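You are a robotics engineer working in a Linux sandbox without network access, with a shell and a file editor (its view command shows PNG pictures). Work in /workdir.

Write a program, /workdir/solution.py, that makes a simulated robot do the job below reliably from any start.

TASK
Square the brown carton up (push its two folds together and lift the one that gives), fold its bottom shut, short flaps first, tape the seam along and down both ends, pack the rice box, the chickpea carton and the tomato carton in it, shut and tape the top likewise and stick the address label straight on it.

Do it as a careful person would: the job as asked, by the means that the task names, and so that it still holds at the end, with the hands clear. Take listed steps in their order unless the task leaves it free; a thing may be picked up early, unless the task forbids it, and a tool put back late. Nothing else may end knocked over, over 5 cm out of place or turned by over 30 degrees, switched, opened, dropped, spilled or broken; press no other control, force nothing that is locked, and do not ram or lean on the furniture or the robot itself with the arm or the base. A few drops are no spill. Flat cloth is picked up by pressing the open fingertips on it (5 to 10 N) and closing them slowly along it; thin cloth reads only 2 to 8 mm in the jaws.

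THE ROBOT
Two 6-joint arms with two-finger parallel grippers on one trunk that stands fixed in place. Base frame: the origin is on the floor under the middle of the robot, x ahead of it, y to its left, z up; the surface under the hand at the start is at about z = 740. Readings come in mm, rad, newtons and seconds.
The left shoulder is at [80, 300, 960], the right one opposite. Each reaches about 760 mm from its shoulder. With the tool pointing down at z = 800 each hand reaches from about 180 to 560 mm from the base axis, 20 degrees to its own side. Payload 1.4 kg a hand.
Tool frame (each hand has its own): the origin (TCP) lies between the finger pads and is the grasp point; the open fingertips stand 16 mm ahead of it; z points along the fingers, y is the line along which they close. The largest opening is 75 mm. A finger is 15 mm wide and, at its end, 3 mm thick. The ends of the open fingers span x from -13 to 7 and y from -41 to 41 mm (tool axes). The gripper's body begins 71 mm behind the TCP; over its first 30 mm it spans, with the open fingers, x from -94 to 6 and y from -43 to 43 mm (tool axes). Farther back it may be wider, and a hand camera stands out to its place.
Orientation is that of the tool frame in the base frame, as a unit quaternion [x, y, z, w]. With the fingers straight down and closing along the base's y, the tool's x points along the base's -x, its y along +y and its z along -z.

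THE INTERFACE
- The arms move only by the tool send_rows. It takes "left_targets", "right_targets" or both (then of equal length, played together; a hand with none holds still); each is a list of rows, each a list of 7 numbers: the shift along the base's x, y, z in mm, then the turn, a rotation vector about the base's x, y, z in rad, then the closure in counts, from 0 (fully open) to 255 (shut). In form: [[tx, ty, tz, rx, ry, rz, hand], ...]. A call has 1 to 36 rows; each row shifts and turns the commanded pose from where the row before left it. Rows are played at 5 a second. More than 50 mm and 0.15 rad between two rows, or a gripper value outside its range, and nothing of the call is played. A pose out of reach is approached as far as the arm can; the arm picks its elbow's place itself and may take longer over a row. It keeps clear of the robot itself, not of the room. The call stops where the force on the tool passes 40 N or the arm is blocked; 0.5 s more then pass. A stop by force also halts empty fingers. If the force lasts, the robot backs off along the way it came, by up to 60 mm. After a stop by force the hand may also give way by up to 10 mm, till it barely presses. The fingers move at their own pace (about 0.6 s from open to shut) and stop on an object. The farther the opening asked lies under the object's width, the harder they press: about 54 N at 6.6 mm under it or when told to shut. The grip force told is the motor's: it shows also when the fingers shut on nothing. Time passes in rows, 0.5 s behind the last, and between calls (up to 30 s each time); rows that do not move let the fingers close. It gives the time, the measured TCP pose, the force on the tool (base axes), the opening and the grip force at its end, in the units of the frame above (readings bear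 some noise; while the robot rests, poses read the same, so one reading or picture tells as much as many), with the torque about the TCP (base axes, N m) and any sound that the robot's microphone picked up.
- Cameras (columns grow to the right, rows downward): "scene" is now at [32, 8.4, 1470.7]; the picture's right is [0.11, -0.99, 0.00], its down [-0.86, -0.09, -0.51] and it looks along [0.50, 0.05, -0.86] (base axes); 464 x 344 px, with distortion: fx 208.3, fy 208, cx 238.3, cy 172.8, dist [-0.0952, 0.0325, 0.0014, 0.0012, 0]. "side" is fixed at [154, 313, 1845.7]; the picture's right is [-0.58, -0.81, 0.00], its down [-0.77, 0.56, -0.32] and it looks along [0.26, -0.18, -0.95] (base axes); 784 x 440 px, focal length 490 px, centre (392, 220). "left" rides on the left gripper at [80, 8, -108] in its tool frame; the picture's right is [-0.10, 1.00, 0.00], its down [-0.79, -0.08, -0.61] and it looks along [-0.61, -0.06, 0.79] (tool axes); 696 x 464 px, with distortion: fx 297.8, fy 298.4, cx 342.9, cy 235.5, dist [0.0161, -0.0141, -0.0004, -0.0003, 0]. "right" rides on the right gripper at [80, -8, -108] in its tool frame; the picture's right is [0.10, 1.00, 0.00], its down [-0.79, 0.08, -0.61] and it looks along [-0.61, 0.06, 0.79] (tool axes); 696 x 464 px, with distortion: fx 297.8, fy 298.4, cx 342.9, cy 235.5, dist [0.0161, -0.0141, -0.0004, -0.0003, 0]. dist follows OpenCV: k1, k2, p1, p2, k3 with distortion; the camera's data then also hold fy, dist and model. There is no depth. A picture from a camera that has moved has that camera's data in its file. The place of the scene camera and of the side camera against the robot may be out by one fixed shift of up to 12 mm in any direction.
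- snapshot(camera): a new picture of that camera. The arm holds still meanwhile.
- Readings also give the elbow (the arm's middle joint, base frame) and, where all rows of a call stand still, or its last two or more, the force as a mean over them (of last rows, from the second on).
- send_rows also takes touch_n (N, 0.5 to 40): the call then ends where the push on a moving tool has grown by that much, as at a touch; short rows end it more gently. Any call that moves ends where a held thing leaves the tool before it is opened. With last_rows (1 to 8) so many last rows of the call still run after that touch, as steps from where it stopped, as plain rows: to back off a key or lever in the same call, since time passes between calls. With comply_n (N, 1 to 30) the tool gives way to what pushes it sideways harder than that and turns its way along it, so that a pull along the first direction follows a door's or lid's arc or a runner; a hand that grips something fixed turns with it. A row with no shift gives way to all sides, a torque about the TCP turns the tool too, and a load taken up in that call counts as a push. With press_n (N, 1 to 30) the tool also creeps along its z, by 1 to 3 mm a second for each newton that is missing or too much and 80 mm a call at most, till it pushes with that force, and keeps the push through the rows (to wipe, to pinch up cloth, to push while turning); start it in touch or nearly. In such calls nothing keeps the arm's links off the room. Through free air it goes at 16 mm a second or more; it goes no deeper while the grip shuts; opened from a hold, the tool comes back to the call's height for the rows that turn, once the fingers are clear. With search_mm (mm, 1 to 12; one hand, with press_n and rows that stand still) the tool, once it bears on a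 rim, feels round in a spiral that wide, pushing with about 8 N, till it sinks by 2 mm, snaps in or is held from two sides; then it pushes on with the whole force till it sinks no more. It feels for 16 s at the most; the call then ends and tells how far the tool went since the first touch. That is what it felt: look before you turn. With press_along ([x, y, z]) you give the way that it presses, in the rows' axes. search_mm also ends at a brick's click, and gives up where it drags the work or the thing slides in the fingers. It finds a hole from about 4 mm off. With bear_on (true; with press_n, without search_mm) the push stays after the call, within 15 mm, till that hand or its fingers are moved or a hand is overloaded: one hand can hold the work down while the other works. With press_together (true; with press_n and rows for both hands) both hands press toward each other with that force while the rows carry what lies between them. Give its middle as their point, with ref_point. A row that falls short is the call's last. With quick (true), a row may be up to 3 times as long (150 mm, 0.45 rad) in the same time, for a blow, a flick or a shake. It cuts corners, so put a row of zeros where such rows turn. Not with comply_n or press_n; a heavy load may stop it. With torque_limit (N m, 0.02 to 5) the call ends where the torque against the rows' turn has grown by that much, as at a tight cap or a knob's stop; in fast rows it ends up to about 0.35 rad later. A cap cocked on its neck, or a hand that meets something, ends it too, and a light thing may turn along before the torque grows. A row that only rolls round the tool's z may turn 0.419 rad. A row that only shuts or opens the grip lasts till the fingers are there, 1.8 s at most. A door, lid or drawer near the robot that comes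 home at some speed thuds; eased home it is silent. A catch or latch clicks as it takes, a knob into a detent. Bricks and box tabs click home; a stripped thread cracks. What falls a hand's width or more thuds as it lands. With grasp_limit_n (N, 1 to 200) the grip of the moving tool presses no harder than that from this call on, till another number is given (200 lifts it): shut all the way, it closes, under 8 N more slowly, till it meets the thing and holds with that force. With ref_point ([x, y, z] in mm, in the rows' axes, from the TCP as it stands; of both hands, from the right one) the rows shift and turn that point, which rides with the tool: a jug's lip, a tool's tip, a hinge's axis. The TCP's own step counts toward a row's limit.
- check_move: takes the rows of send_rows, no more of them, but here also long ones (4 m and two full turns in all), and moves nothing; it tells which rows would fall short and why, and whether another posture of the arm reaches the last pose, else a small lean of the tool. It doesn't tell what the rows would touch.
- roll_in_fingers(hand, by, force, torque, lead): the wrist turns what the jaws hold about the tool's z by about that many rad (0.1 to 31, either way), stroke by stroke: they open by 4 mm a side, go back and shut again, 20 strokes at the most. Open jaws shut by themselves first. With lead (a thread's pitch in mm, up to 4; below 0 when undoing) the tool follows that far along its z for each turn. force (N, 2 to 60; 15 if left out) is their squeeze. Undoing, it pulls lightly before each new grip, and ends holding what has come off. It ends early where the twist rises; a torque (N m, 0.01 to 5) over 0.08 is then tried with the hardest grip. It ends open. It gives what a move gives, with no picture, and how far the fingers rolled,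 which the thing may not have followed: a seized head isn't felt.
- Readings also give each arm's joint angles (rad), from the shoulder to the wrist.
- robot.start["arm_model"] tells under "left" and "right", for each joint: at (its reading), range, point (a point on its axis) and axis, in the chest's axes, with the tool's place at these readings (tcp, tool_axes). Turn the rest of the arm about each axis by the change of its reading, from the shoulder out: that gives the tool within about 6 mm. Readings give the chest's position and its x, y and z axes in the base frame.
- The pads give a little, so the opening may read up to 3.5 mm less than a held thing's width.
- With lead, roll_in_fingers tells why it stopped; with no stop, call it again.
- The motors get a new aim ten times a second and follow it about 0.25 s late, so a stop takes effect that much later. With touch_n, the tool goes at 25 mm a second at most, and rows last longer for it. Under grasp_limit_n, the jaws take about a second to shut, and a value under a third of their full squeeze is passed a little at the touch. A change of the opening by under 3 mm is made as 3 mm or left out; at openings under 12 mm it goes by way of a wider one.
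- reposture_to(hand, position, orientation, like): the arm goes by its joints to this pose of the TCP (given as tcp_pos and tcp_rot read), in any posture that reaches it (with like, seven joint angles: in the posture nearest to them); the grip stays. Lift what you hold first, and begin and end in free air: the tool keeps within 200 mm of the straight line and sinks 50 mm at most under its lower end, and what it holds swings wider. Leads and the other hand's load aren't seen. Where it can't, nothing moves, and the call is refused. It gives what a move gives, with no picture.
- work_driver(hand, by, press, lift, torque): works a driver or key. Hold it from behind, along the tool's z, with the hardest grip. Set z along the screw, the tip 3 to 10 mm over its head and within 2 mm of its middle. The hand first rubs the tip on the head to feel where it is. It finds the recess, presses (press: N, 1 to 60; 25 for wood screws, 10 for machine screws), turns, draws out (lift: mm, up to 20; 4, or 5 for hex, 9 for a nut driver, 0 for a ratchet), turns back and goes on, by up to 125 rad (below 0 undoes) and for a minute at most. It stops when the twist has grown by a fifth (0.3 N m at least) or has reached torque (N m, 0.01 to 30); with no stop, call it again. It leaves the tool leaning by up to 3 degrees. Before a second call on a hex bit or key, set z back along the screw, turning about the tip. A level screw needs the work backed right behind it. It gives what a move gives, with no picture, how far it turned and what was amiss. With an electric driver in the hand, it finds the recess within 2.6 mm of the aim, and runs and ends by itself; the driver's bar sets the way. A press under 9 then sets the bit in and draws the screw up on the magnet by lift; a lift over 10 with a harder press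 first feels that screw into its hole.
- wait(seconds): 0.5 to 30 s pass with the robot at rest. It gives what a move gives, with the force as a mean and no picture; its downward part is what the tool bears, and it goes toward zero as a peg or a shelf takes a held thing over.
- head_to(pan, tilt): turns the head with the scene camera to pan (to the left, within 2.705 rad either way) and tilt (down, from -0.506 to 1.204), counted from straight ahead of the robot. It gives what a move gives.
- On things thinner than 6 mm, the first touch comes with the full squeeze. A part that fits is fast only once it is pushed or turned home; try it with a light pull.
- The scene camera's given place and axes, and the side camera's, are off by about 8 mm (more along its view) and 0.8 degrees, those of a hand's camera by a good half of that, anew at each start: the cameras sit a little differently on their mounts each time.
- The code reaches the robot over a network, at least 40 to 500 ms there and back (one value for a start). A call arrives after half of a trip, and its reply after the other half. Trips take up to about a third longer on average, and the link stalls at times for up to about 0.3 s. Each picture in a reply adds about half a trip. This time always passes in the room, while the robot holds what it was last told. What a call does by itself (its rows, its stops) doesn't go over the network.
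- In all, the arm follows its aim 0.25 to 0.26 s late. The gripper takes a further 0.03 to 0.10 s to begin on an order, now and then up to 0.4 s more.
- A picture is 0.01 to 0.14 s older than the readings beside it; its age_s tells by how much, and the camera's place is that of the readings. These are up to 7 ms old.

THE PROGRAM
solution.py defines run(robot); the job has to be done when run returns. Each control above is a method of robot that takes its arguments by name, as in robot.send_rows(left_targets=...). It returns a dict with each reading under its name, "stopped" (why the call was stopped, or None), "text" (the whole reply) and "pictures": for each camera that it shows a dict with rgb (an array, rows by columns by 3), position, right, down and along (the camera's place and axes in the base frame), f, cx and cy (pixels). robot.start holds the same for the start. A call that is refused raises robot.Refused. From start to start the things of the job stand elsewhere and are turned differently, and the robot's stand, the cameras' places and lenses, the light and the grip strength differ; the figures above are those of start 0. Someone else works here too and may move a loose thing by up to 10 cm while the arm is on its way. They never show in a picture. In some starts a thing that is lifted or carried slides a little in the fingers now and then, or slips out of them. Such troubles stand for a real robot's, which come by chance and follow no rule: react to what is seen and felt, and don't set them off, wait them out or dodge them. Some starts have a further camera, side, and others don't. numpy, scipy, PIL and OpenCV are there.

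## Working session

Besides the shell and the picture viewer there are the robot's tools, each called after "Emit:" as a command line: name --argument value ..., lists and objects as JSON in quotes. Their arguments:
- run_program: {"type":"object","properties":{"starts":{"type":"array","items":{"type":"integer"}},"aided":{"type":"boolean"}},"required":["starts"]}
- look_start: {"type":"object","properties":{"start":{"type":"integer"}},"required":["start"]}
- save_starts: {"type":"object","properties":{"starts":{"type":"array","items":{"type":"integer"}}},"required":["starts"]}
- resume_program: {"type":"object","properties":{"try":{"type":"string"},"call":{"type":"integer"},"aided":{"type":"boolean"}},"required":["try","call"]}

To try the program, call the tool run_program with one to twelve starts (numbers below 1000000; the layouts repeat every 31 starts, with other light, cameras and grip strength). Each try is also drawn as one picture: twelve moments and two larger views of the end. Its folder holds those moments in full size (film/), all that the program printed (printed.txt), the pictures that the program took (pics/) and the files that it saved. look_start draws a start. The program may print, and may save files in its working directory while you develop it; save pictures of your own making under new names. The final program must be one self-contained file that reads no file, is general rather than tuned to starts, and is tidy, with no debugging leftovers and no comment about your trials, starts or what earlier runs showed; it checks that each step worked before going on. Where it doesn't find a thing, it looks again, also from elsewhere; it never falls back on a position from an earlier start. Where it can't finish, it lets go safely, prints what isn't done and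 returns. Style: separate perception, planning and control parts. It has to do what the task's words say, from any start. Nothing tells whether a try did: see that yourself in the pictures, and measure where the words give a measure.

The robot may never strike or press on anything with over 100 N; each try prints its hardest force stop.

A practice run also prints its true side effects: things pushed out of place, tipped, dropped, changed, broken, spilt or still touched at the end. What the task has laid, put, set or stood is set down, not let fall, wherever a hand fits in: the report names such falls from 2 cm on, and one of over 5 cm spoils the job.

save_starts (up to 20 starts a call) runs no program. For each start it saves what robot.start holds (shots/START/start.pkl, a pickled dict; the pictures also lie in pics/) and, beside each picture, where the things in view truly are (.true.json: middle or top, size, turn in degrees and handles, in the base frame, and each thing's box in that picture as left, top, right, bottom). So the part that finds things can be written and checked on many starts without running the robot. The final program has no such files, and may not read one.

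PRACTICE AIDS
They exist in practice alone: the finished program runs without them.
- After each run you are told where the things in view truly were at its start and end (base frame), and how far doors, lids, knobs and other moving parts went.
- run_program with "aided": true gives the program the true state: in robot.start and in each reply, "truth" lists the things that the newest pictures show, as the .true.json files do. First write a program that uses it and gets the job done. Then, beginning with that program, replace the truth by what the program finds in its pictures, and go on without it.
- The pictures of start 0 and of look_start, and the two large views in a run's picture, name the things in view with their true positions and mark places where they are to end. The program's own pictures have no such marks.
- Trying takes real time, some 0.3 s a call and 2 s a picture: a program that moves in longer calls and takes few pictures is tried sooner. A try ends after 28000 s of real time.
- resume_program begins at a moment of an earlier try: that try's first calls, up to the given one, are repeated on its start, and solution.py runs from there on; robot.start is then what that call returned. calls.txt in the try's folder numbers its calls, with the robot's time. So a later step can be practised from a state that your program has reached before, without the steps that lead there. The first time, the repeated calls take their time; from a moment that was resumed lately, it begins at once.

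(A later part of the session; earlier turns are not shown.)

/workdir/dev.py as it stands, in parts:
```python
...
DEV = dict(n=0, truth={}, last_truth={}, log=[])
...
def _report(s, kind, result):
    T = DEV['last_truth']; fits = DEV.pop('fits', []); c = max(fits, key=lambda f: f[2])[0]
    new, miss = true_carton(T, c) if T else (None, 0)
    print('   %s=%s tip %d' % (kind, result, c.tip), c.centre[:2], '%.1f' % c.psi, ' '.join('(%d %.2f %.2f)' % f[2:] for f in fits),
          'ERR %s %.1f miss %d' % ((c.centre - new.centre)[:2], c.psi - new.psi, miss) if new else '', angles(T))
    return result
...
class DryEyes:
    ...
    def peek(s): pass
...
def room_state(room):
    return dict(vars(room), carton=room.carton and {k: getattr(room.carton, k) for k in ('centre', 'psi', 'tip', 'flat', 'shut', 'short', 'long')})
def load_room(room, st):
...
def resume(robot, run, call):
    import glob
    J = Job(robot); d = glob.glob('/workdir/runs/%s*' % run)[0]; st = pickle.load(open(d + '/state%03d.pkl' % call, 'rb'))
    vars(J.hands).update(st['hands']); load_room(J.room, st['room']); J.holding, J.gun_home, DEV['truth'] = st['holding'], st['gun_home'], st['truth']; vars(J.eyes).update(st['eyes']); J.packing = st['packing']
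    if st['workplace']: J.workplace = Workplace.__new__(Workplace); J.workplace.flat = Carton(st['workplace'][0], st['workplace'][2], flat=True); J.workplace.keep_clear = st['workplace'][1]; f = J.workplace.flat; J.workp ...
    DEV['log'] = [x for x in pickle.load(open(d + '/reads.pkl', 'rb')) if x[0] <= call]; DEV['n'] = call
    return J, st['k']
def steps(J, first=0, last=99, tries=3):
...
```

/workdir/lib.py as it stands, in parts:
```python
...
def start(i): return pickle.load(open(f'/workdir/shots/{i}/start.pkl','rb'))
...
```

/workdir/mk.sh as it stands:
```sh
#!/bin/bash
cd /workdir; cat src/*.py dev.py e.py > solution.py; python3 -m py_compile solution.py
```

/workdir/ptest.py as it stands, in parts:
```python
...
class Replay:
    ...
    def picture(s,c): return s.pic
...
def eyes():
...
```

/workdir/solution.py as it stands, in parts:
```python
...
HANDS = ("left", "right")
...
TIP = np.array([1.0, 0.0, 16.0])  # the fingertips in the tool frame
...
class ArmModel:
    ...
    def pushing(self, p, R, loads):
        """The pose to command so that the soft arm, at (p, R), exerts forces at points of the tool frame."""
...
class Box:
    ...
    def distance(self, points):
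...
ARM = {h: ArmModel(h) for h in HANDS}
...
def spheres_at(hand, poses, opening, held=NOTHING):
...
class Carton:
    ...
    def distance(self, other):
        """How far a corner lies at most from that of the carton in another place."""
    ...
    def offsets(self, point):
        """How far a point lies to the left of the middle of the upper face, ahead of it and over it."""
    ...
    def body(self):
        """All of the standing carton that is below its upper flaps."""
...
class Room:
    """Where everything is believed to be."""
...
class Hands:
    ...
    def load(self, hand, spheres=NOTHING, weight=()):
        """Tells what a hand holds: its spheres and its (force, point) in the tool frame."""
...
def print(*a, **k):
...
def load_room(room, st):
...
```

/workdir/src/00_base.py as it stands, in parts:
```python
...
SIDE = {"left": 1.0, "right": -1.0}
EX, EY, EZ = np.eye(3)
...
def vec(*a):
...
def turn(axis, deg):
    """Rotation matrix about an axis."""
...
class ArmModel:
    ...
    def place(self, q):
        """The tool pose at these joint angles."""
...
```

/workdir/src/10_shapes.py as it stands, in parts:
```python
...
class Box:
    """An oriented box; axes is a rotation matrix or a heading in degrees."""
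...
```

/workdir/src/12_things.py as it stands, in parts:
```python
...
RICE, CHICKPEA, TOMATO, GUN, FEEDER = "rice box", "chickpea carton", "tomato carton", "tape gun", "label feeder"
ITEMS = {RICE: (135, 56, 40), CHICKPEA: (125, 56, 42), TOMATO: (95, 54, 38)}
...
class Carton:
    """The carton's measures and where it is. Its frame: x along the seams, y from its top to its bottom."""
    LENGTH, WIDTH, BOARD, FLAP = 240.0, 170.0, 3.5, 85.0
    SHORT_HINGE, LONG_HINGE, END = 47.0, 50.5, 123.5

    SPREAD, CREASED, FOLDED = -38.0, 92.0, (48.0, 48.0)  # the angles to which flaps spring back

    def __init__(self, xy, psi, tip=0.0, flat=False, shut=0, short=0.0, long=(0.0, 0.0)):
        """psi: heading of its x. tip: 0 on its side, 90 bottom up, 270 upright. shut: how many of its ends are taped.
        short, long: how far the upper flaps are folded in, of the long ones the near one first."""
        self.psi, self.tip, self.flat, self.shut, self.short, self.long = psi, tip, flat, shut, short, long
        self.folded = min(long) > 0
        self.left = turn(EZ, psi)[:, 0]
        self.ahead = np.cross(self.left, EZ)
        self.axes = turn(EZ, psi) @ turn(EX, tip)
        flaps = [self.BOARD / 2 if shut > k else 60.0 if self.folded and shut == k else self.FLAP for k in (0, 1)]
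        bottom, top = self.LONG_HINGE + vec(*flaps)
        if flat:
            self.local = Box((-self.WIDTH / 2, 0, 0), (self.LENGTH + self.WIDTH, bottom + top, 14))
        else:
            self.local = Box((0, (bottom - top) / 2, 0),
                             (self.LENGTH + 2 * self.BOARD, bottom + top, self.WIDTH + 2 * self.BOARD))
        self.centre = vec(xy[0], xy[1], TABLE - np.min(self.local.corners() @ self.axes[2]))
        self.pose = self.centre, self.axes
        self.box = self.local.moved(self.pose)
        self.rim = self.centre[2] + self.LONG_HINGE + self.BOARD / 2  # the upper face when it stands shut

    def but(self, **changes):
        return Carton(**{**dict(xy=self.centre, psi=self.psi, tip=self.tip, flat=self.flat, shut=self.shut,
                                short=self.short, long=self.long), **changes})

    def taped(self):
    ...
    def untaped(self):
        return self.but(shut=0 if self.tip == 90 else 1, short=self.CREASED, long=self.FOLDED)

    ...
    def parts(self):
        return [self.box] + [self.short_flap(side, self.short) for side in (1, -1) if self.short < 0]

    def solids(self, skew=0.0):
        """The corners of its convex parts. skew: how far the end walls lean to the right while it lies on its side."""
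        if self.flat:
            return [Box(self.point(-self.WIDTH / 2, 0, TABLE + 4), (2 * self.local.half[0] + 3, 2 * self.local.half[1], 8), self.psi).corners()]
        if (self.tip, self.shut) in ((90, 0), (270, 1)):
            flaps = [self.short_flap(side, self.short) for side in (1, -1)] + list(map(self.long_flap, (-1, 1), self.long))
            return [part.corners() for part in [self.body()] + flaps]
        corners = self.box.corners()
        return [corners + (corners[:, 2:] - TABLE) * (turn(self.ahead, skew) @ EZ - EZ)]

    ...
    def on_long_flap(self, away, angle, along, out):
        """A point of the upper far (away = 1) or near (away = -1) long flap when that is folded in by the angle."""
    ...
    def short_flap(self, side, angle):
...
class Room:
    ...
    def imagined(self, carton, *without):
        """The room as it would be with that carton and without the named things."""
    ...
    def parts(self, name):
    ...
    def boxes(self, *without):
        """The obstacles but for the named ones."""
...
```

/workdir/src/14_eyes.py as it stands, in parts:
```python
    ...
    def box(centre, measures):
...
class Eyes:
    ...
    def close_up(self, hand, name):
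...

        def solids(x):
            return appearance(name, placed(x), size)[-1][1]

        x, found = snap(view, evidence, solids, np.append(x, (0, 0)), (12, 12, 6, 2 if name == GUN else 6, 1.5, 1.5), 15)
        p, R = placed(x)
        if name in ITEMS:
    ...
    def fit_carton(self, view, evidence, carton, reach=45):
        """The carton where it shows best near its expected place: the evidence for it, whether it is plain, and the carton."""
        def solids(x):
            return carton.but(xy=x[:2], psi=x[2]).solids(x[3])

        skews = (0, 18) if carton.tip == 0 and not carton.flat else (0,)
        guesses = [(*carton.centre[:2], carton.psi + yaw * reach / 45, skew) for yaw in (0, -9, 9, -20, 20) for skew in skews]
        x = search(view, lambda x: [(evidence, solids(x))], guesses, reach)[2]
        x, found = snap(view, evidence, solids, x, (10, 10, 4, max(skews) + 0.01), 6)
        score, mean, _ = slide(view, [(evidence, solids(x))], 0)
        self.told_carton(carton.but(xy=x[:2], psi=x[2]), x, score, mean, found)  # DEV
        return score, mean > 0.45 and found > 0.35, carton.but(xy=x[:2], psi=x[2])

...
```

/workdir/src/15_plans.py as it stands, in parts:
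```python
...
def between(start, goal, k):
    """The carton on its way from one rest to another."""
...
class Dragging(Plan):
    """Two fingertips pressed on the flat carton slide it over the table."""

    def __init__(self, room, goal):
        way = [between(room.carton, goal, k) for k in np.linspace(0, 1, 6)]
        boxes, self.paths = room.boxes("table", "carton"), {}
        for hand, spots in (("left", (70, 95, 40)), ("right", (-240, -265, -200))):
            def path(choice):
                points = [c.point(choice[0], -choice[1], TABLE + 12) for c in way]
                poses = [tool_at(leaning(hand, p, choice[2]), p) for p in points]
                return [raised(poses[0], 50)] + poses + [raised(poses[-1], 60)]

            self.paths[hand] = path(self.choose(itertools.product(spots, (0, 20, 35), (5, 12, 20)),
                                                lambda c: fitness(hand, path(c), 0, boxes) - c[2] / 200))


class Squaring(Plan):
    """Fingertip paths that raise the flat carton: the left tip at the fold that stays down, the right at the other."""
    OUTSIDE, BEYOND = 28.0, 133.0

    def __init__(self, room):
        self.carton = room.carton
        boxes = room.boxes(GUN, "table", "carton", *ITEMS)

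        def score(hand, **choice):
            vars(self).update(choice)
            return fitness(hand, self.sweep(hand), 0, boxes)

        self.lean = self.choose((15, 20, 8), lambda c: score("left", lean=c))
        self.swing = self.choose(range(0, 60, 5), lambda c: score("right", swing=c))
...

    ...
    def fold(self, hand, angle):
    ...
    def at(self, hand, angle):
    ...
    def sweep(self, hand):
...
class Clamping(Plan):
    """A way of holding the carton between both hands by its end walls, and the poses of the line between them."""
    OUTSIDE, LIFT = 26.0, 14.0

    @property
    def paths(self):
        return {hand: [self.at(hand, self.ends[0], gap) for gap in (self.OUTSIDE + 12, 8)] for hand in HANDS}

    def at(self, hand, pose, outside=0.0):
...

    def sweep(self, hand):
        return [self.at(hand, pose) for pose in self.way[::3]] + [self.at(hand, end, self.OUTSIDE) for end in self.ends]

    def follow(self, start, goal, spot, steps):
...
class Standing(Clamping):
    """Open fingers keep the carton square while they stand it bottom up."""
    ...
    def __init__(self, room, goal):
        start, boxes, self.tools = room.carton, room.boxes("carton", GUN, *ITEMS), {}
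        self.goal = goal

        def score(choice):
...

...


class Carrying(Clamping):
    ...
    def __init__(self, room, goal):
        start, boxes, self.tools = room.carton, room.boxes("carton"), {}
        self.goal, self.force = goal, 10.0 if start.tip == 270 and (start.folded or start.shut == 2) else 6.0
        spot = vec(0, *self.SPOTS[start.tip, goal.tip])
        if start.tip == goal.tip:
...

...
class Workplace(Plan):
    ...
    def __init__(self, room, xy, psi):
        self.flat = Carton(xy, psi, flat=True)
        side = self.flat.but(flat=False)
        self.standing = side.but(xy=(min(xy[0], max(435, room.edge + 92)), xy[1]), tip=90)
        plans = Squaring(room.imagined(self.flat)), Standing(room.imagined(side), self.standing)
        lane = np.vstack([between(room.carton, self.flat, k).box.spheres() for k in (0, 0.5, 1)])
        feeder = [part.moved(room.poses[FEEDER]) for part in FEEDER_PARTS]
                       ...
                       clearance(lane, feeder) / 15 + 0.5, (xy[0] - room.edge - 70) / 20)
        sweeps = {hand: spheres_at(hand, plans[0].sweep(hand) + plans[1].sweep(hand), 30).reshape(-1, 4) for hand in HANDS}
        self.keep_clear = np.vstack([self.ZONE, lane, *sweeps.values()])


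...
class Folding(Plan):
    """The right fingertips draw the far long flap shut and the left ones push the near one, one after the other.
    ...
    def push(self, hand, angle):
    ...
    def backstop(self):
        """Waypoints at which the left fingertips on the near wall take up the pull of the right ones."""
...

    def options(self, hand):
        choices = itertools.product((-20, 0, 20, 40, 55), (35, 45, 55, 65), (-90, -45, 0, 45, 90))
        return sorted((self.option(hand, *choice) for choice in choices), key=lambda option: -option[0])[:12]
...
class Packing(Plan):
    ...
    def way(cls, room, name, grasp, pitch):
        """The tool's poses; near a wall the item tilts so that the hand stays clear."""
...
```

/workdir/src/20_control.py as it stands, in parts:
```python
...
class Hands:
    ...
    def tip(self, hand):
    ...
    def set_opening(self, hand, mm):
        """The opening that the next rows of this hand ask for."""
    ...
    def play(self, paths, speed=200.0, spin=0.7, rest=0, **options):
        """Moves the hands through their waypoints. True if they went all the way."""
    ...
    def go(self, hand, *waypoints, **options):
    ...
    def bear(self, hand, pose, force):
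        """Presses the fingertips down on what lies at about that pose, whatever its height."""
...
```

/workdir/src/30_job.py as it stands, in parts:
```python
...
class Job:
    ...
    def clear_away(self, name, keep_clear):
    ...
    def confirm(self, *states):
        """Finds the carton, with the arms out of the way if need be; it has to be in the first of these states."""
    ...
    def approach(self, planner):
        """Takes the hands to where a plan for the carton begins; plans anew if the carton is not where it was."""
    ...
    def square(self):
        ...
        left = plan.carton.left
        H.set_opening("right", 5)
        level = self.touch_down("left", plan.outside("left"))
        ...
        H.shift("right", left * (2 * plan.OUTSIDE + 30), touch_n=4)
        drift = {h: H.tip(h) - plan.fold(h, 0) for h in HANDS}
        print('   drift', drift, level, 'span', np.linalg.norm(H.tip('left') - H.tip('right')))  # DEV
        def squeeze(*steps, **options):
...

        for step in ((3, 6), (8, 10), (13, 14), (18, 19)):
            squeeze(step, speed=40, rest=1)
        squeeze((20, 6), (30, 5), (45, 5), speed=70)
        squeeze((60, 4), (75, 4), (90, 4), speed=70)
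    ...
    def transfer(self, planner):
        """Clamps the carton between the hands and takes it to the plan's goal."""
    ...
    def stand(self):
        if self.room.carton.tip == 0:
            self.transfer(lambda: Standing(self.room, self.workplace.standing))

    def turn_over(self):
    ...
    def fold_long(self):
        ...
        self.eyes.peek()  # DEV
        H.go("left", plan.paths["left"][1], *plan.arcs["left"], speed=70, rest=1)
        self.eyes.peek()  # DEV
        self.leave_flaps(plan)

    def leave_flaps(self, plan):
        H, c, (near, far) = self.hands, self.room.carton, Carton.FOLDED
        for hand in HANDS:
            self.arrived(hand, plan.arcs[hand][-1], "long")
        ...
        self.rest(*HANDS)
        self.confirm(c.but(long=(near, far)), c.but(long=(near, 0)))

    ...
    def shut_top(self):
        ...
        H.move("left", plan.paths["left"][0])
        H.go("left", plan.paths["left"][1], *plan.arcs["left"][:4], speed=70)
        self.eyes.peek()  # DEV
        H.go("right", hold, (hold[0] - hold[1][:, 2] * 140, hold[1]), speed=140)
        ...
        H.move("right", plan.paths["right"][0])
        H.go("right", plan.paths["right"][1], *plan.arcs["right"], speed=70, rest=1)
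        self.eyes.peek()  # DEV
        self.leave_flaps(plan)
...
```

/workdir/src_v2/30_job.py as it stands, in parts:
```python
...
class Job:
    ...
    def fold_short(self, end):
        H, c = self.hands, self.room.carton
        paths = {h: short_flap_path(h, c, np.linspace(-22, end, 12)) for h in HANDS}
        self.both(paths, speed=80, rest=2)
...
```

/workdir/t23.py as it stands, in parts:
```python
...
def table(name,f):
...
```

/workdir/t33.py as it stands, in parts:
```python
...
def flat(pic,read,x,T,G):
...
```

```bash
cd /workdir; f(){ awk -v a=$2 -v b=$3 '/^ *[0-9]+ t/{n=$1} n>=a&&n<=b' runs/060_start$1/log.txt | grep -v -e picture | cut -c1-${4:-190}; }; f 148 96 112; echo; f 133 60 72; grep -h -o "carton tip 0 .*lw=[0-9]*" runs/056*/log.txt | grep -v "lw=2" | sed 's/bbf.*lw/lw/' | head -20
```

```text
 96 t171.4 | r [472 -315 751] e[0. 0. 0.] r[0 0 0] F[1 0 0] o6.0 TOUCH2r
 97 t172.2 | r [473 -315 753] e[-0.2 0.1 -0.8] r[0 0 0] F[3 -1 -2] o6.0 
 98 t175.5 | r [474 -262 752] e[0. 0. 0.] r[0 0 0] F[0 0 0] o6.0 TOUCH3r
   drift {'left': array([-0.9, 27.4,  1.9]), 'right': array([ 0.8, 25.6, -3.5])} -0.4137084989847608 span 411.84023590846454
 99 t177.1 | l [460 162 758] e[3.4 5.9 -2. ] r[2 -1 1] F[1 4 0] o0.0 | r [473 -251 765] e[1.1 -9.2 -6.8] r[-3 -1 0] F[3 -5 -1] o5.8 
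   span 406.9 of 410.0
100 t178.5 | l [458 155 762] e[4.2 12.7 -6.2] r[4 -1 1] F[-2 8 -1] o0.0 | r [472 -244 781] e[1.3 -14.2 -13. ] r[-4 -2 1] F[0 -9 0] o5.5 
   span 404.3 of 409.2
101 t179.9 | l [456 148 766] e[5.5 18.1 -10.3] r[6 -1 2] F[0 12 2] o0.0 | r [472 -237 799] e[1.9 -16.9 -14.7] r[-5 -2 2] F[0 -11  0] o5.5 
   span 398.9 of 407.8
102 t181.4 | l [453 140 772] e[7.8 24.8 -15.7] r[8 -2 2] F[0 16 1] o0.0 | r [472 -228 816] e[1.3 -17.9 -12.1] r[-5 -2 1] F[0 -15  3] o5.5 
   span 391.3 of 405.6
103 t183.6 | l [461 165 756] e[3.5 4.2 -0.7] r[2 -1 1] F[0 3 -1] o0.0 | r [473 -209 865] e[-0.8 -5.9 -4.7] r[-1 0 0] F[1 -3 0] o6.0 
   span 377.5 of 380.9
104 t186.4 | l [461 170 752] e[2.9 1.1 1.8] r[1 0 1] F[-1 1 -1] o0.0 | r [473 -92 911] e[-0.6 -0.  1.9] r[1 0 0] F[1 -2 1] o6.0 
   span 288.3 of 296.1
105 t187.7 | r [475 -102 903] e[-2.6 4.6 9.5] r[3 1 0] F[-3 -2 3] o6.2 
106 t189.2 | l [464 211 814] e[2.1 -3.9 4.3] r[-1 0 0] F[0 0 -2] o0.0 
107 t192.2 | l [230 520 990] e[0.3 -0.3 0.4] r[0 0 0] F[0 1 -1] o0.0 
108 t195.8 | r [471 17 866] e[-0.5 3.1 4.9] r[2 0 0] F[-1 0 1] o6.0 
109 t198.8 | r [472 -71 933] e[-0.6 0.8 -1.2] r[0 0 0] F[0 0 0] o6.0 
110 t200.2 | r [473 -131 963] e[-0.9 0.3 1.3] r[0 0 0] F[-2 1 0] o6.0 
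   C=0 tip 0 [469.9  40.5] 89.6 (7952 0.77 0.95) (5050 0.58 0.09) ERR [ 3.5 34. ] -0.3 miss 32 bbf=0 btf=0 bw=112 fbf=0 ftf=0 ltf=0 lw=67 rbf=0 rtf=0 rw=67
=== MARK 111 step 3 stand it bottom up t 200
    plan Standing 0.39
112 t205.9 | l [468 218 850] e[-1.5 -0.4 0.4] r[0 0 0] F[0 0 0] o59.5 

 60 t 97.7 | l [466 137 781] e[8.  24.7 -15. ] r[8 -2 2] F[0 16 -1] o0.0 | r [479 -235 823] e[0.8 -20.1 -16.2] r[-6 -2 2] F[0 -14  3] o5.5 
   span 397.1 of 405.6
 61 t 99.9 | l [474 163 765] e[1.9 5.8 -1.1] r[1 0 1] F[-1 5 -1] o0.0 | r [480 -216 872] e[0.4 -3.4 -3.8] r[-1 0 0] F[-2 -3 1] o5.8 
   span 381.1 of 380.9
 62 t102.7 | l [475 168 762] e[-0.1 3.7 1.3] r[0 0 1] F[0 5 2] o0.0 | r [481 -100 917] e[-1.3 2.9 6.6] r[3 1 0] F[0 -1 4] o6.1 
   span 293.6 of 296.1
 63 t103.9 | r [483 -109 909] e[-2.1 6.9 13.5] r[4 2 0] F[-2 -1 6] o6.4 
 64 t105.2 | l [475 212 823] e[-0.6 -4.  2.9] r[-2 0 0] F[0 -1 -1] o0.0 
 65 t108.2 | l [230 520 990] e[1.3 0.5 2.9] r[0 0 0] F[1 1 0] o0.0 
 66 t111.8 | r [482 10 873] e[-0.7 6.4 8.9] r[3 0 0] F[-2 0 3] o6.4 
 67 t114.7 | r [481 -78 940] e[0.8 1.4 -1.2] r[1 0 0] F[0 0 0] o6.1 
 68 t116.1 | r [481 -138 970] e[1.2 1.6 -0.9] r[1 0 0] F[-2 0 0] o6.1 
   C=0 tip 0 [480.9  21.5] 90.5 (5577 0.80 0.97) (3766 0.58 0.10) ERR [ 0.8 24. ] -0.6 miss 25 bbf=0 btf=0 bw=107 fbf=0 ftf=0 ltf=0 lw=72 rbf=0 rtf=0 rw=72
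=== MARK 69 step 3 stand it bottom up t 116
    plan Standing 0.51
 70 t121.6 | l [477 199 830] e[-0.5 -0.  2.1] r[0 0 0] F[0 1 2] o60.3 
 71 t124.0 | r [480 -156 830] e[0.8 -0.2 3.2] r[0 0 0] F[0 -1 1] o60.0 
   moved=True tip 0 [355.7  68.1] 90.8 (3617 0.51 0.36) (5474 0.88 0.69) ERR [-97.5  -4.2] 5.6 miss 124 btf=0 bw=164 fbf=0 ftf=0 lbf=0 ltf=0 lw=16 rbf=0 rtf=0 rw=16
carton tip 0 [441.4  -2.5] 92.3 off [ -3.9 -10.5] 1.1 miss 24 lw=73
carton tip 0 [441.4  -2.5] 92.3 off [0. 0.] 0.0 miss 24 lw=73
carton tip 0 [404.4  -9.2] 84.1 off [ -7.7 -21.7] -5.4 miss 23 lw=75
carton tip 0 [404.  -13.6] 85.2 off [-0.4 -4.5] 1.1 miss 26 lw=75
carton tip 0 [383.7   4.7] 94.5 off [-1.1 -8. ] -2.2 miss 25 lw=73
carton tip 0 [383.9  -0.2] 93.1 off [ 0.2 -4.9] -1.4 miss 29 lw=73
carton tip 0 [470.8  -2.3] 90.2 off [  0.4 -15.8] 0.7 miss 27 lw=71
carton tip 0 [470.8  -2.3] 90.2 off [0. 0.] 0.0 miss 27 lw=71
carton tip 0 [455.   -8.6] 85.9 off [-3.6 -3.8] -5.3 miss 31 lw=68
carton tip 0 [454.6 -14.3] 87.4 off [-0.4 -5.7] 1.5 miss 36 lw=68
```

```bash
cd /workdir; cat > t48.py <<'E'
import sys,pickle,glob,os
os.makedirs('/tmp/dry_t',exist_ok=True); os.chdir('/tmp/dry_t')
exec(open('/workdir/solution.py').read())
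import builtins; print=builtins.print
for run,calls in(('060_start126',(98,99,101,103)),('057_start109',(89,90,93,95)),('060_start129',(99,100,102,104))):
    L={x[0]:x for x in pickle.load(open('/workdir/runs/%s/reads.pkl'%run,'rb'))}
    for n in calls:
        r=L[n][1]; out=''
        for h in HANDS:
            R=Rot.from_quat(r[h+'_tcp_rot']).as_matrix(); p=np.array(r[h+'_tcp_pos'])
            out+=' %s tip %s z %s x %s'%(h[0],np.round(p+R@TIP),np.round(R[:,2]*10),np.round(R[:,0]*10))
        print(run,n,out)
st=pickle.load(open('/workdir/runs/060_start126/state094.pkl','rb')); room=load_room(Room(),st['room']); c=room.carton
p=Folding(room,-65)
for w in [p.backstop()[-1],p.paths['left'][1]]+p.arcs['left']:
    s=spheres_at('left',[w[:2]],0)[0]; d=c.body().distance(s[:,:3])-s[:,3]
    q=ARM['left'].pushing(*w[:2],w[2] if len(w)>2 else [])
    print(c.offsets(w[0]+w[1]@TIP),c.offsets(q[0]+q[1]@TIP),np.argmin(d[28:]),round(d[28:].min()))
E
python3 t48.py; diff <(sed -n '/^class Folding/,/^# ---- packing/p' src_v3/15_plans.py) <(sed -n '/^class Folding/,/^# ---- packing/p' src/15_plans.py)
```

```text
060_start126 98  l tip [344. -61. 918.] z [ 8. -5. -4.] x [-4.  2. -9.] r tip [563. -72. 988.] z [ 4.  8. -4.] x [-8.  0. -6.]
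060_start126 99  l tip [339. -59. 911.] z [ 8. -5. -4.] x [-4.  2. -9.] r tip [479. -69. 937.] z [ 4.  8. -4.] x [-7.  0. -7.]
060_start126 101  l tip [339. -59. 911.] z [ 8. -5. -4.] x [-4.  2. -9.] r tip [477. -71. 935.] z [ 4.  8. -4.] x [-7.  0. -7.]
060_start126 103  l tip [407. -54. 908.] z [ 8. -4. -5.] x [-4.  3. -9.] r tip [465. -78. 916.] z [ 4.  8. -5.] x [-8.  0. -6.]
057_start109 89  l tip [337. -63. 957.] z [ 5. -3. -8.] x [ 5.  8. -0.] r tip [553. -65. 987.] z [ 3.  8. -4.] x [-8. -0. -6.]
057_start109 90  l tip [334. -63. 955.] z [ 5. -3. -8.] x [5. 8. 0.] r tip [470. -65. 939.] z [ 4.  8. -4.] x [-7.  0. -7.]
057_start109 93  l tip [334. -63. 955.] z [ 5. -3. -8.] x [5. 8. 0.] r tip [466. -66. 936.] z [ 4.  8. -4.] x [-7.  0. -7.]
057_start109 95  l tip [401. -71. 932.] z [ 5. -3. -8.] x [ 5.  8. -0.] r tip [466. -67. 936.] z [ 4.  8. -4.] x [-7.  0. -7.]
060_start129 99  l tip [337. -55. 918.] z [ 8. -5. -4.] x [-4.  2. -9.] r tip [559. -70. 988.] z [ 4.  8. -4.] x [-8.  0. -6.]
060_start129 100  l tip [333. -54. 909.] z [ 8. -5. -5.] x [-4.  2. -9.] r tip [468. -66. 930.] z [ 4.  8. -4.] x [-7.  0. -7.]
060_start129 102  l tip [334. -54. 909.] z [ 8. -5. -4.] x [-4.  2. -9.] r tip [467. -68. 926.] z [ 4.  8. -4.] x [-7.  0. -7.]
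060_start129 104  l tip [398. -50. 906.] z [ 7. -4. -5.] x [-4.  3. -9.] r tip [462. -75. 908.] z [ 4.  8. -5.] x [-8. -0. -6.]
[-65. -95. -12.] [-65. -95. -12.] 2 49
[ -65.  -107.    64.2] [ -65.  -107.    64.2] 2 112
[-65.  -85.   64.2] [-61.9 -77.5  71.1] 2 102
[-65.  -64.9  60.1] [-60.  -59.7  61.6] 2 92
[-65.  -47.4  50. ] [-58.5 -45.4  45.7] 2 79
[-65.  -34.   35.3] [-57.5 -35.7  25.4] 21 63
[-65.  -26.   17.4] [-57.  -31.4   2.9] 1 46
[-65.  -24.   -1.8] [-57.3 -32.6 -19.5] 1 27
2,3c2,4
<     """The right fingertips draw the far long flap shut while the left ones push the near one against them."""
<     ANGLES = (-26, 0, 18, 34, 52, 70, 90)
---
>     """The right fingertips draw the far long flap shut and the left ones push the near one, one after the other.
>     A flap is stiffer than the carton's hold on the table, so the other hand has to steady the carton meanwhile."""
>     ANGLES, OUT, FORCE = (0, 18, 36, 54, 72, 90), {"left": 66.0, "right": 59.0}, 4.2
8a10
>         self.why = {}  # DEV
12c14
<             return fit if fit <= 0 else min(fit, gap_between(pair[0][2], pair[1][2]).min() / 50)
---
>             return fit if fit <= 0 else min(fit, gap_between(pair[0][2][[1, 5, 7], None], pair[1][2][[1, 5, 7]]).min() / 50)
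15c17,27
<         self.paths = {hand: option[1] for hand, option in zip(HANDS, pair)}
---
>         self.paths = {hand: option[1][:2] for hand, option in zip(HANDS, pair)}
>         self.arcs = {hand: [pose + ([(self.push(hand, a), TIP)],) for a, pose in zip(self.ANGLES, option[1][2:])]
>                      for hand, option in zip(HANDS, pair)}
> 
>     def push(self, hand, angle):
>         return (self.carton.ahead * SIDE[hand] * np.cos(np.radians(angle)) - EZ * np.sin(np.radians(angle))) * self.FORCE
> 
>     def backstop(self):
>         """Waypoints at which the left fingertips on the near wall take up the pull of the right ones."""
>         pose = tool_at(self.arcs["left"][0][1], self.carton.point(self.along, -Carton.WIDTH / 2 - 10, self.carton.rim - 12))
>         return [pose + ([(-self.push("right", a) * vec(0.7, 0.7, 0), TIP)],) for a in self.ANGLES]
18,19c30,31
<         choices = itertools.product((-20, 0, 20, 40), (35, 45, 55, 65), (-90, -45, 0, 45, 90))
<         return sorted((self.option(hand, *choice) for choice in choices), key=lambda option: -option[0])[:16]
---
>         choices = itertools.product((-20, 0, 20, 40, 55), (35, 45, 55, 65), (-90, -45, 0, 45, 90))
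>         return sorted((self.option(hand, *choice) for choice in choices), key=lambda option: -option[0])[:12]
22c34
<         """Score, poses and spheres of a path: a lead-in, the flap's angles and a way off."""
---
>         """Score, poses and spheres of a path: two poses that lead in, the flap's angles and a way off."""
24c36
<         points = [c.on_long_flap(away, a, self.along, np.interp(a, (0, 90), (70, 58))) for a in self.ANGLES]
---
>         points = [c.on_long_flap(away, a, self.along, self.OUT[hand] - 5 * (a / 90) * (away < 0)) for a in self.ANGLES]
26,28c38,40
<         points = [points[0] + (EZ * 36 if away > 0 else -c.ahead * 15)] + points + [points[-1] + EZ * 75]
<         poses = [tool_at(R, p) for p in points]
<         margin = reach(hand, poses) / 0.4
---
>         lead = [c.ahead * 40 + EZ * 45, c.ahead * 40] if away > 0 else [-c.ahead * 40, -c.ahead * 22]
>         poses = [tool_at(R, p) for p in [points[0] + d for d in lead] + points + [points[-1] + EZ * 75]]
>         margin = reach(hand, poses) / 0.35
32,34c44,47
<         gaps = [clearance(s[:1], [c.long_flap(away, 0)]) * 2, clearance(s, self.room.boxes("carton")),
<                 clearance(s[:, 2 * len(FINGER):], [c.body()])]
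<         gaps += [clearance(s[k + 1], [c.long_flap(-away, a)]) + 8 for k, a in enumerate(self.ANGLES[:-2])]
---
>         gaps = [clearance(s[:2], [c.long_flap(away, 0)]) * 2, clearance(s, self.room.boxes("carton")),
>                 clearance(s[:, 2 * len(FINGER):], [c.body()]), clearance(s[2], [c.long_flap(away, 25)]) * 2 + 12]
>         if hand == ("right" if self.holding is None else "left"):
>             gaps.append(clearance(s[2:-1], [c.long_flap(-away, 0)]) + 8)
36c49,50
<             gaps.append(gap_between(s[:6], self.holding).min() / 2)
---
>             gaps.append(gap_between(s[:5], self.holding).min() / 2)
>         self.why[hand, swing, lean, roll] = np.append(margin, np.array(gaps) / 25).round(2)  # DEV
```

```bash
cd /workdir; cat > e.py <<'E'
def exp(robot):
    J,k=resume(robot,'060_start126',94); H=J.hands
    plan = J.approach(lambda: Folding(J.room, -65))
    H.play({"left": [plan.paths["left"][1], plan.backstop()[-1]], "right": plan.paths["right"]}, speed=90)
    H.play({"left": plan.backstop(), "right": plan.arcs["right"]}, speed=70)
    H.bear("right", plan.arcs["right"][-1], 13)
    J.eyes.peek()
    for w in [plan.paths["left"][1], *plan.arcs["left"]]:
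        H.play({"left": [w], "right": [H.aim["right"]]}, speed=70, rest=1); J.eyes.peek()
        if 'side' in robot.start['pictures']: H.picture('side')
E
./mk.sh; tail -3 runs/060_start126/calls.txt | cut -c1-100; sed -n 93,96p runs/060_start126/calls.txt | cut -c1-100
```

```text
154 359.4 s send_rows
155 360.5 s send_rows
156 361.5 s send_rows
93 205.8 s send_rows
94 206.1 s snapshot
95 212.1 s send_rows
96 216.2 s send_rows
```

Emit:
resume_program --try "060_start126" --call 94 --aided true

```text
start 126: the program ran to its end; ended at 239 s after 22 calls; force stops 0; side effects: kit carton right bottom is still touched; kit carton back bottom is still touched; picture: runs/061_start126/film.png
truly, at the start (base frame, mm): rice box middle [379.0, 538.0, 760.0], turned -77.0 degrees; brown carton inside top [431.0, 155.0, 828.0], turned -92.0 degrees; chickpea carton middle [364.0, 338.0, 761.0], turned -162.0 degrees; tomato carton middle [433.0, -401.0, 759.0], turned -43.0 degrees; address label middle [528.0, 469.0, 815.0], turned -87.0 degrees; brown carton back bottom flap middle [374.0, -12.0, 752.0], turned to 0.0 degrees (shut 90.0, open 0.0); brown carton right bottom flap middle [377.0, -47.0, 745.0], turned to -0.0 degrees (shut 90.0, open 0.0); brown carton back wall middle [468.0, -16.0, 752.0], turned to 178.0 degrees (shut 90.0, open 0.0); brown carton front bottom flap middle [381.0, 158.0, 742.0], turned to 0.0 degrees (shut 90.0, open 0.0); brown carton left bottom flap middle [387.0, 192.0, 749.0], turned to 0.0 degrees (shut 90.0, open 0.0); red tape gun middle [466.0, -206.0, 769.0], turned 2.0 degrees; brown carton back top flap middle [562.0, -20.0, 752.0], turned to 0.0 degrees (shut 90.0, open 0.0); brown carton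 left wall middle [477.0, 189.0, 749.0], turned to 2.0 degrees (shut 90.0, open 0.0); brown carton front top flap middle [569.0, 150.0, 742.0], turned to 0.0 degrees (shut 90.0, open 0.0); brown carton left top flap middle [567.0, 185.0, 749.0], turned to 0.0 degrees (shut 90.0, open 0.0); label feeder middle [554.0, 471.0, 777.0], turned -87.0 degrees
truly, at the end (base frame, mm): brown carton middle [431.0, -4.0, 876.0], turned -103.0 degrees; rice box middle [379.0, 538.0, 760.0], turned -77.0 degrees; brown carton inside top [516.0, -23.0, 921.0], turned -103.0 degrees; chickpea carton middle [364.0, 338.0, 761.0], turned -162.0 degrees; tomato carton middle [421.0, -631.0, 759.0], turned -15.0 degrees; address label middle [528.0, 469.0, 815.0], turned -87.0 degrees; brown carton right bottom flap middle [497.0, -99.0, 909.0], turned to 108.8 degrees (shut 90.0, open 0.0); brown carton right wall middle [489.0, -139.0, 876.0], turned to 92.1 degrees (shut 90.0, open 0.0); brown carton front bottom flap middle [434.0, -5.0, 970.0], turned to 3.4 degrees (shut 90.0, open 0.0); brown carton back bottom flap middle [563.0, -28.0, 943.0], turned to 68.2 degrees (shut 90.0, open 0.0); brown carton front top flap middle [429.0, -3.0, 783.0], turned to -3.2 degrees (shut 90.0, open 0.0); brown carton right top flap middle [489.0, -139.0, 786.0], turned to 0.1 degrees (shut 90.0, open 0.0); brown carton back wall middle [602.0, -37.0, 876.0], turned to 87.9 degrees (shut 90.0, open 0.0); brown carton left bottom flap middle [536.0, 56.0, 920.0], turned to 93.7 degrees (shut 90.0, open 0.0); brown carton back top flap middle [597.0, -35.0, 782.0], turned to 7.2 degrees (shut 90.0, open 0.0); brown carton left wall middle [544.0, 98.0, 876.0], turned to 92.1 degrees (shut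 90.0, open 0.0)
truly, parts that move: brown carton back bottom flap turns from 90 (shut) to 0 (open) degrees: 0 at the start, -1.2 to 90.5 on the way, 68.2 at the end; brown carton right bottom flap turns from 90 (shut) to 0 (open) degrees: -0 at the start, -0 to 172 on the way, 108.8 at the end; brown carton back wall turns from 90 (shut) to 0 (open) degrees: 178 at the start, 45 to 178 on the way, 87.9 at the end; brown carton front bottom flap turns from 90 (shut) to 0 (open) degrees: 0 at the start, -1 to 15.6 on the way, 3.4 at the end; brown carton left bottom flap turns from 90 (shut) to 0 (open) degrees: 0 at the start, 0 to 172 on the way, 93.7 at the end; brown carton back top flap turns from 90 (shut) to 0 (open) degrees: 0 at the start, -0.3 to 17.3 on the way, 7.2 at the end; brown carton left wall turns from 90 (shut) to 0 (open) degrees: 2 at the start, 2 to 135 on the way, 92.1 at the end; brown carton front top flap turns from 90 (shut) to 0 (open) degrees: 0 at the start, -3.2 to 6.2 on the way, -3.2 at the end
```

```bash
cd /workdir; grep -v picture runs/061_start126/log.txt | cut -c1-190 | tail -19; ls runs/061_start126/*side*.jpg
```

```text
 98 t218.2 | l [331 -53 923] e[0.8 -0.9 2. ] r[-1 0 0] F[-1 0 1] o0.0 | r [558 -86 992] e[0.2 0.7 2.6] r[0 0 0] F[1 -1 2] o0.0 
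 99 t221.7 | l [331 -53 923] e[-4.  1.6 -4.3] r[1 1 -1] F[-3 2 0] o0.0 | r [456 -84 923] e[18.9 2.8 21.6] r[2 -7 0] F[4 0 8] o0.0 
100 t223.3 | r [447 -94 901] e[26.5 10.8 38.7] r[6 -10  1] F[4 -1 16] o0.0 
101 t224.6 | r [448 -94 909] e[24.7 9.5 33.5] r[5 -9 1] F[4 2 13] o0.0 
   peek [-4.5  5.9] -7.1 tilt 90 bbf=90 btf=1 bw=88 fbf=0 ftf=6 lbf=93 ltf=0 lw=91 rbf=93
103 t227.2 | l [319 -52 1000] e[1.7 3. 1.3] r[0 0 0] F[0 0 -1] o0.0 | r [448 -94 909] e[22. 10.1 33.4] r[5 -8 1] F[2 0 14] o0.0 
   peek [-3.8  2.8] -7.1 tilt 90 bbf=90 btf=0 bw=88 fbf=0 ftf=5 lbf=93 ltf=0 lw=91 rbf=93
105 t229.3 | l [349 -51 1006] e[-5.5 0.1 -4.8] r[0 1 -2] F[-6 2 0] o0.0 | r [448 -94 909] e[24.8 9.2 33.4] r[5 -9 1] F[5 1 12] o0.0 
   peek [-4.6  6.9] -7.1 tilt 90 bbf=90 btf=2 bw=88 fbf=11 ftf=3 lbf=93 ltf=0 lw=91 rbf=93
107 t231.1 | l [367 -50 997] e[-6.3 -1.2 -1.7] r[0 1 -2] F[-7 1 2] o0.0 | r [448 -94 909] e[28.  7.6 33. ] r[4 -10  0] F[4 0 11] o0.0 
   peek [-5.9 19.5] -6.8 tilt 90 bbf=90 btf=10 bw=89 fbf=15 ftf=0 lbf=93 ltf=0 lw=91 rbf=93
109 t232.9 | l [381 -50 981] e[-7.8 -0.1 -5.1] r[0 2 -2] F[-8 2 2] o0.0 | r [448 -94 909] e[28.4 6.2 31.6] r[4 -10  0] F[5 0 11] o0.0 
   peek [-8.4 35.6] -5.8 tilt 91 bbf=90 btf=17 bw=89 fbf=13 ftf=0 lbf=94 ltf=0 lw=90 rbf=93
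111 t234.8 | l [391 -49 961] e[-17.5 -2.3 -12.3] r[1 4 -4] F[-11  0  3] o0.0 | r [448 -94 909] e[32.6 6. 34.4] r[4 -11  0] F[5 0 12] o0.0 
   peek [-9.1 41.8] -5.7 tilt 94 bbf=90 btf=15 bw=89 fbf=3 ftf=0 lbf=94 ltf=0 lw=90 rbf=93
113 t236.6 | l [396 -49 939] e[-4.1 -3.2 1. ] r[-1 1 -2] F[-2 0 1] o0.0 | r [448 -94 909] e[15.6 3.4 16.6] r[2 -5 0] F[2 1 8] o0.0 
   peek [-12.1  67.5] -7.1 tilt 90 bbf=75 btf=6 bw=88 fbf=3 ftf=-1 lbf=93 ltf=0 lw=91 rbf=109
115 t238.3 | l [395 -49 917] e[2. -0.  5.3] r[-1 -1 0] F[0 0 0] o0.0 | r [448 -94 909] e[12.7 4. 15.9] r[2 -5 1] F[0 -1 9] o0.0 
   peek [-15.6  75.9] -9.0 tilt 90 bbf=68 btf=7 bw=87 fbf=3 ftf=-3 lbf=93 ltf=0 lw=92 rbf=108ls: cannot access 'runs/061_start126/*side*.jpg': No such file or directory
```

```bash
cd /workdir; python3 - <<'E'
def sub(p,*pairs):
    s=open(p).read()
    for a,b in pairs:
        assert s.count(a)==1,(p,a,s.count(a))
        s=s.replace(a,b)
    open(p,'w').write(s)
open('ed.py','w').write('''def sub(p,*pairs):
    s=open(p).read()
    for a,b in pairs:
        assert s.count(a)==1,(p,a,s.count(a))
        s=s.replace(a,b)
    open(p,'w').write(s)
''')
sub('src/12_things.py',
('''shut=0, short=0.0, long=(0.0, 0.0)):
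        """psi: heading of its x. tip: 0 on its side, 90 bottom up, 270 upright. shut: how many of its ends are taped.
        short, long: how far the upper flaps are folded in, of the long ones the near one first."""
        self.psi, self.tip, self.flat, self.shut, self.short, self.long = psi, tip, flat, shut, short, long
''','''shut=0, short=0.0, long=(0.0, 0.0), skew=0.0):
        """psi: heading of its x. tip: 0 on its side, 90 bottom up, 270 upright. shut: how many of its ends are taped.
        short, long: how far the upper flaps are folded in, of the long ones the near one first.
        skew: how far the end walls lean to the right while it lies on its side."""
        self.psi, self.tip, self.flat, self.shut, self.short, self.long = psi, tip, flat, shut, short, long
        self.may_lean = tip == 0 and not flat
        self.skew = skew * self.may_lean
'''),
("short=self.short, long=self.long), **changes})","short=self.short, long=self.long, skew=self.skew), **changes})"),
('''        return [self.box] + [self.short_flap(side, self.short) for side in (1, -1) if self.short < 0]

    def solids(self, skew=0.0):
        """The corners of its convex parts. skew: how far the end walls lean to the right while it lies on its side."""
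''','''        overhang = Box(self.box.centre - self.left * self.overhang(self.WIDTH), 2 * self.box.half, self.box.axes)
        return [self.box] + [overhang] * self.may_lean + [self.short_flap(side, self.short) for side in (1, -1) if self.short < 0]

    def overhang(self, height):
        return max(height * np.sin(np.radians(self.skew)), 0.0)

    def solids(self):
        """The corners of its convex parts."""
'''),
("(turn(self.ahead, skew) @ EZ - EZ)]","(turn(self.ahead, self.skew) @ EZ - EZ)]"))
sub('src/14_eyes.py',
('''        def solids(x):
            return carton.but(xy=x[:2], psi=x[2]).solids(x[3])

        skews = (0, 18) if carton.tip == 0 and not carton.flat else (0,)
''','''        def at(x):
            return carton.but(xy=x[:2], psi=x[2], skew=x[3])

        def solids(x):
            return at(x).solids()

        skews = (8, 22) if carton.may_lean else (0,)
'''),
("(10, 10, 4, max(skews) + 0.01), 6)","(10, 10, 4, 15), 6)"),
("self.told_carton(carton.but(xy=x[:2], psi=x[2]), x,","self.told_carton(at(x), x,"),
("found > 0.35, carton.but(xy=x[:2], psi=x[2])","found > 0.35, at(x)"))
sub('src/15_plans.py',
('''        way = [between(room.carton, goal, k) for k in np.linspace(0, 1, 6)]
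        boxes, self.paths''','''        way = [between(room.carton, goal, k) for k in np.linspace(0, 1 + self.LAG / room.carton.distance(goal), 6)]
        boxes, self.paths'''),
('''    """Two fingertips pressed on the flat carton slide it over the table."""
''','''    """Two fingertips pressed on the flat carton slide it over the table; it stays behind them a little."""
    LAG = 12.0
'''),
("OUTSIDE, BEYOND = 28.0, 133.0","OUTSIDE, BEYOND = 25.0, 139.0"),
('''        boxes = room.boxes(GUN, "table", "carton", *ITEMS)
''','''        boxes = room.boxes("table", "carton")
'''),
('''        return {hand: [self.at(hand, self.ends[0], gap) for gap in (self.OUTSIDE + 12, 8)] for hand in HANDS}
''','''        return {hand: [self.at(hand, self.ends[0], gap) for gap in (self.OUTSIDE + 12 + self.overhang * (hand == "right"), 8)]
                for hand in HANDS}
'''),
('''    OUTSIDE, LIFT = 26.0, 14.0
''','''    OUTSIDE, LIFT, overhang = 26.0, 14.0, 0.0
'''),
('''        return [self.at(hand, pose) for pose in self.way[::3]] + [self.at(hand, end, self.OUTSIDE) for end in self.ends]
''','''        gaps = self.OUTSIDE + self.overhang * (hand == "right"), self.OUTSIDE
        return [self.at(hand, pose) for pose in self.way[::3]] + [self.at(hand, *end) for end in zip(self.ends, gaps)]

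    def spheres(self):
        return np.vstack([spheres_at(hand, self.sweep(hand), self.opening).reshape(-1, 4) for hand in HANDS])
'''),
('''room.carton, room.boxes("carton", GUN, *ITEMS), {}
        self.goal = goal
''','''room.carton, room.boxes("carton"), {}
        self.goal, self.overhang = goal, start.overhang(150)
'''),
('''        self.flat = Carton(xy, psi, flat=True)
        side = self.flat.but(flat=False)
        self.standing = side.but(xy=(min(xy[0], max(435, room.edge + 92)), xy[1]), tip=90)
        plans = Squaring(room.imagined(self.flat)), Standing(room.imagined(side), self.standing)
''','''        side = Carton(xy, psi, skew=18)
        self.flat = side.but(xy=side.centre - side.left * Squaring.OUTSIDE, flat=True)
        self.standing = side.but(xy=(min(xy[0], max(435, room.edge + 92)), xy[1]), tip=90)
        room = room.imagined(room.carton, GUN, *ITEMS)
        plans = Squaring(room.imagined(self.flat)), Standing(room.imagined(side), self.standing)
'''),
('''        sweeps = {hand: spheres_at(hand, plans[0].sweep(hand) + plans[1].sweep(hand), 30).reshape(-1, 4) for hand in HANDS}
        self.keep_clear = np.vstack([self.ZONE, lane, *sweeps.values()])
''','''        sweeps = [spheres_at(hand, plans[0].sweep(hand), 0).reshape(-1, 4) for hand in HANDS] + [plans[1].spheres()]
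        self.keep_clear = np.vstack([self.ZONE, lane, np.vstack(sweeps) + vec(0, 0, 0, 10)])
'''),
('''    ANGLES, OUT, FORCE = (0, 18, 36, 54, 72, 90), {"left": 66.0, "right": 59.0}, 4.2
''','''    ANGLES, FORCE = (0, 18, 36, 54, 72, 90), 4.5
    OUT = {"left": (66, 70, 72, 71, 66, 61), "right": (59, 61, 63, 63, 61, 59)}  # from the hinge to the fingertips
'''),
("[c.on_long_flap(away, a, self.along, self.OUT[hand] - 5 * (a / 90) * (away < 0)) for a in self.ANGLES]",
 "[c.on_long_flap(away, a, self.along, out) for a, out in zip(self.ANGLES, self.OUT[hand])]"),
('''    def options(self, hand):
        choices = itertools.product((-20, 0, 20, 40, 55)''','''    def against(self, hand, pose, force):
        """Waypoints at which the other hand's fingertips, bearing down at a pose, take up the push of this one."""
        return [pose + ([(-self.push(hand, a) * vec(1, 1, 0) - EZ * force, TIP)],) for a in self.ANGLES]

    def options(self, hand):
        choices = itertools.product((-20, 0, 20, 40, 55)'''))
sub('src/30_job.py',
('H.set_opening("right", 5)','H.set_opening("right", 4)'),
("drift = {h: H.tip(h) - plan.fold(h, 0) for h in HANDS}","drift = {h: H.tip(h) - plan.fold(h, 0) - left * SIDE[h] * 3 for h in HANDS}"),
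('''        for step in ((3, 6), (8, 10), (13, 14), (18, 19)):
            squeeze(step, speed=40, rest=1)
''','''        for steps in (((0, 0), (0, 5)), ((2, 8), (6, 11)), ((12, 15), (18, 19))):
            squeeze(*steps, speed=15, rest=1)
'''),
('''        if self.room.carton.tip == 0:
            self.transfer(lambda: Standing(self.room, self.workplace.standing))
''','''        room, place = self.room, self.workplace
        if room.carton.tip == 0:
            keep_clear = np.vstack([place.ZONE, Standing(room.imagined(room.carton, GUN, *ITEMS), place.standing).spheres()])
            for name in (*ITEMS, GUN):
                self.clear_away(name, keep_clear)
            self.transfer(lambda: Standing(room, place.standing))
'''),
('''        H.go("left", plan.paths["left"][1], *plan.arcs["left"], speed=70, rest=1)
        self.eyes.peek()  # DEV
        self.leave_flaps(plan)
''','''        H.go("left", plan.paths["left"][1], speed=90)
        H.play({"left": plan.arcs["left"], "right": plan.against("left", H.goal["right"], 13)}, speed=70, rest=1)
        self.eyes.peek()  # DEV
        self.leave_flaps(plan)
'''),
('''        H, c, (near, far) = self.hands, self.room.carton, Carton.FOLDED
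''','''        H, c = self.hands, self.room.carton
'''),
("self.confirm(c.but(long=(near, far)), c.but(long=(near, 0)))","self.confirm(*[c.but(long=long) for long in itertools.product((Carton.FOLDED, 0.0), repeat=2)])"),
('''        H.go("left", plan.paths["left"][1], *plan.arcs["left"][:4], speed=70)
''','''        H.go("left", plan.paths["left"][1], speed=70)
        H.play({"left": plan.arcs["left"][:4], "right": plan.against("left", H.goal["right"], 15)[:4]}, speed=70)
'''),
('''        H.go("right", plan.paths["right"][1], *plan.arcs["right"], speed=70, rest=1)
''','''        H.go("right", plan.paths["right"][1], speed=90)
        H.play({"left": plan.against("right", H.goal["left"], 13), "right": plan.arcs["right"]}, speed=70, rest=1)
'''))
sub('src/12_things.py',("-38.0, 92.0, (48.0, 48.0)","-38.0, 92.0, 50.0"),("long=self.FOLDED)","long=(self.FOLDED,) * 2)"))
sub('dev.py',("'short', 'long')}","'short', 'long', 'skew')}"),("'%.1f' % c.psi, ' '.join","'%.1f' % c.psi, 'skew %d' % c.skew if c.skew else '', c.long if max(c.long) else '', ' '.join"),
("f = J.workplace.flat; J.workplace.standing = f.but(flat=False, tip=90, xy=(min(f.centre[0], max(435, J.room.edge + 92)), f.centre[1]))","f = J.workplace.flat; m = f.centre + f.left * Squaring.OUTSIDE; J.workplace.standing = f.but(flat=False, tip=90, xy=(min(m[0], max(435, J.room.edge + 92)), m[1]))"))
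E
cat > e.py <<'E'
def exp(robot):
    J,k=resume(robot,'060_start126',94); steps(J,k,k+1,tries=1)
E
./mk.sh
```

```text
(no output)
```

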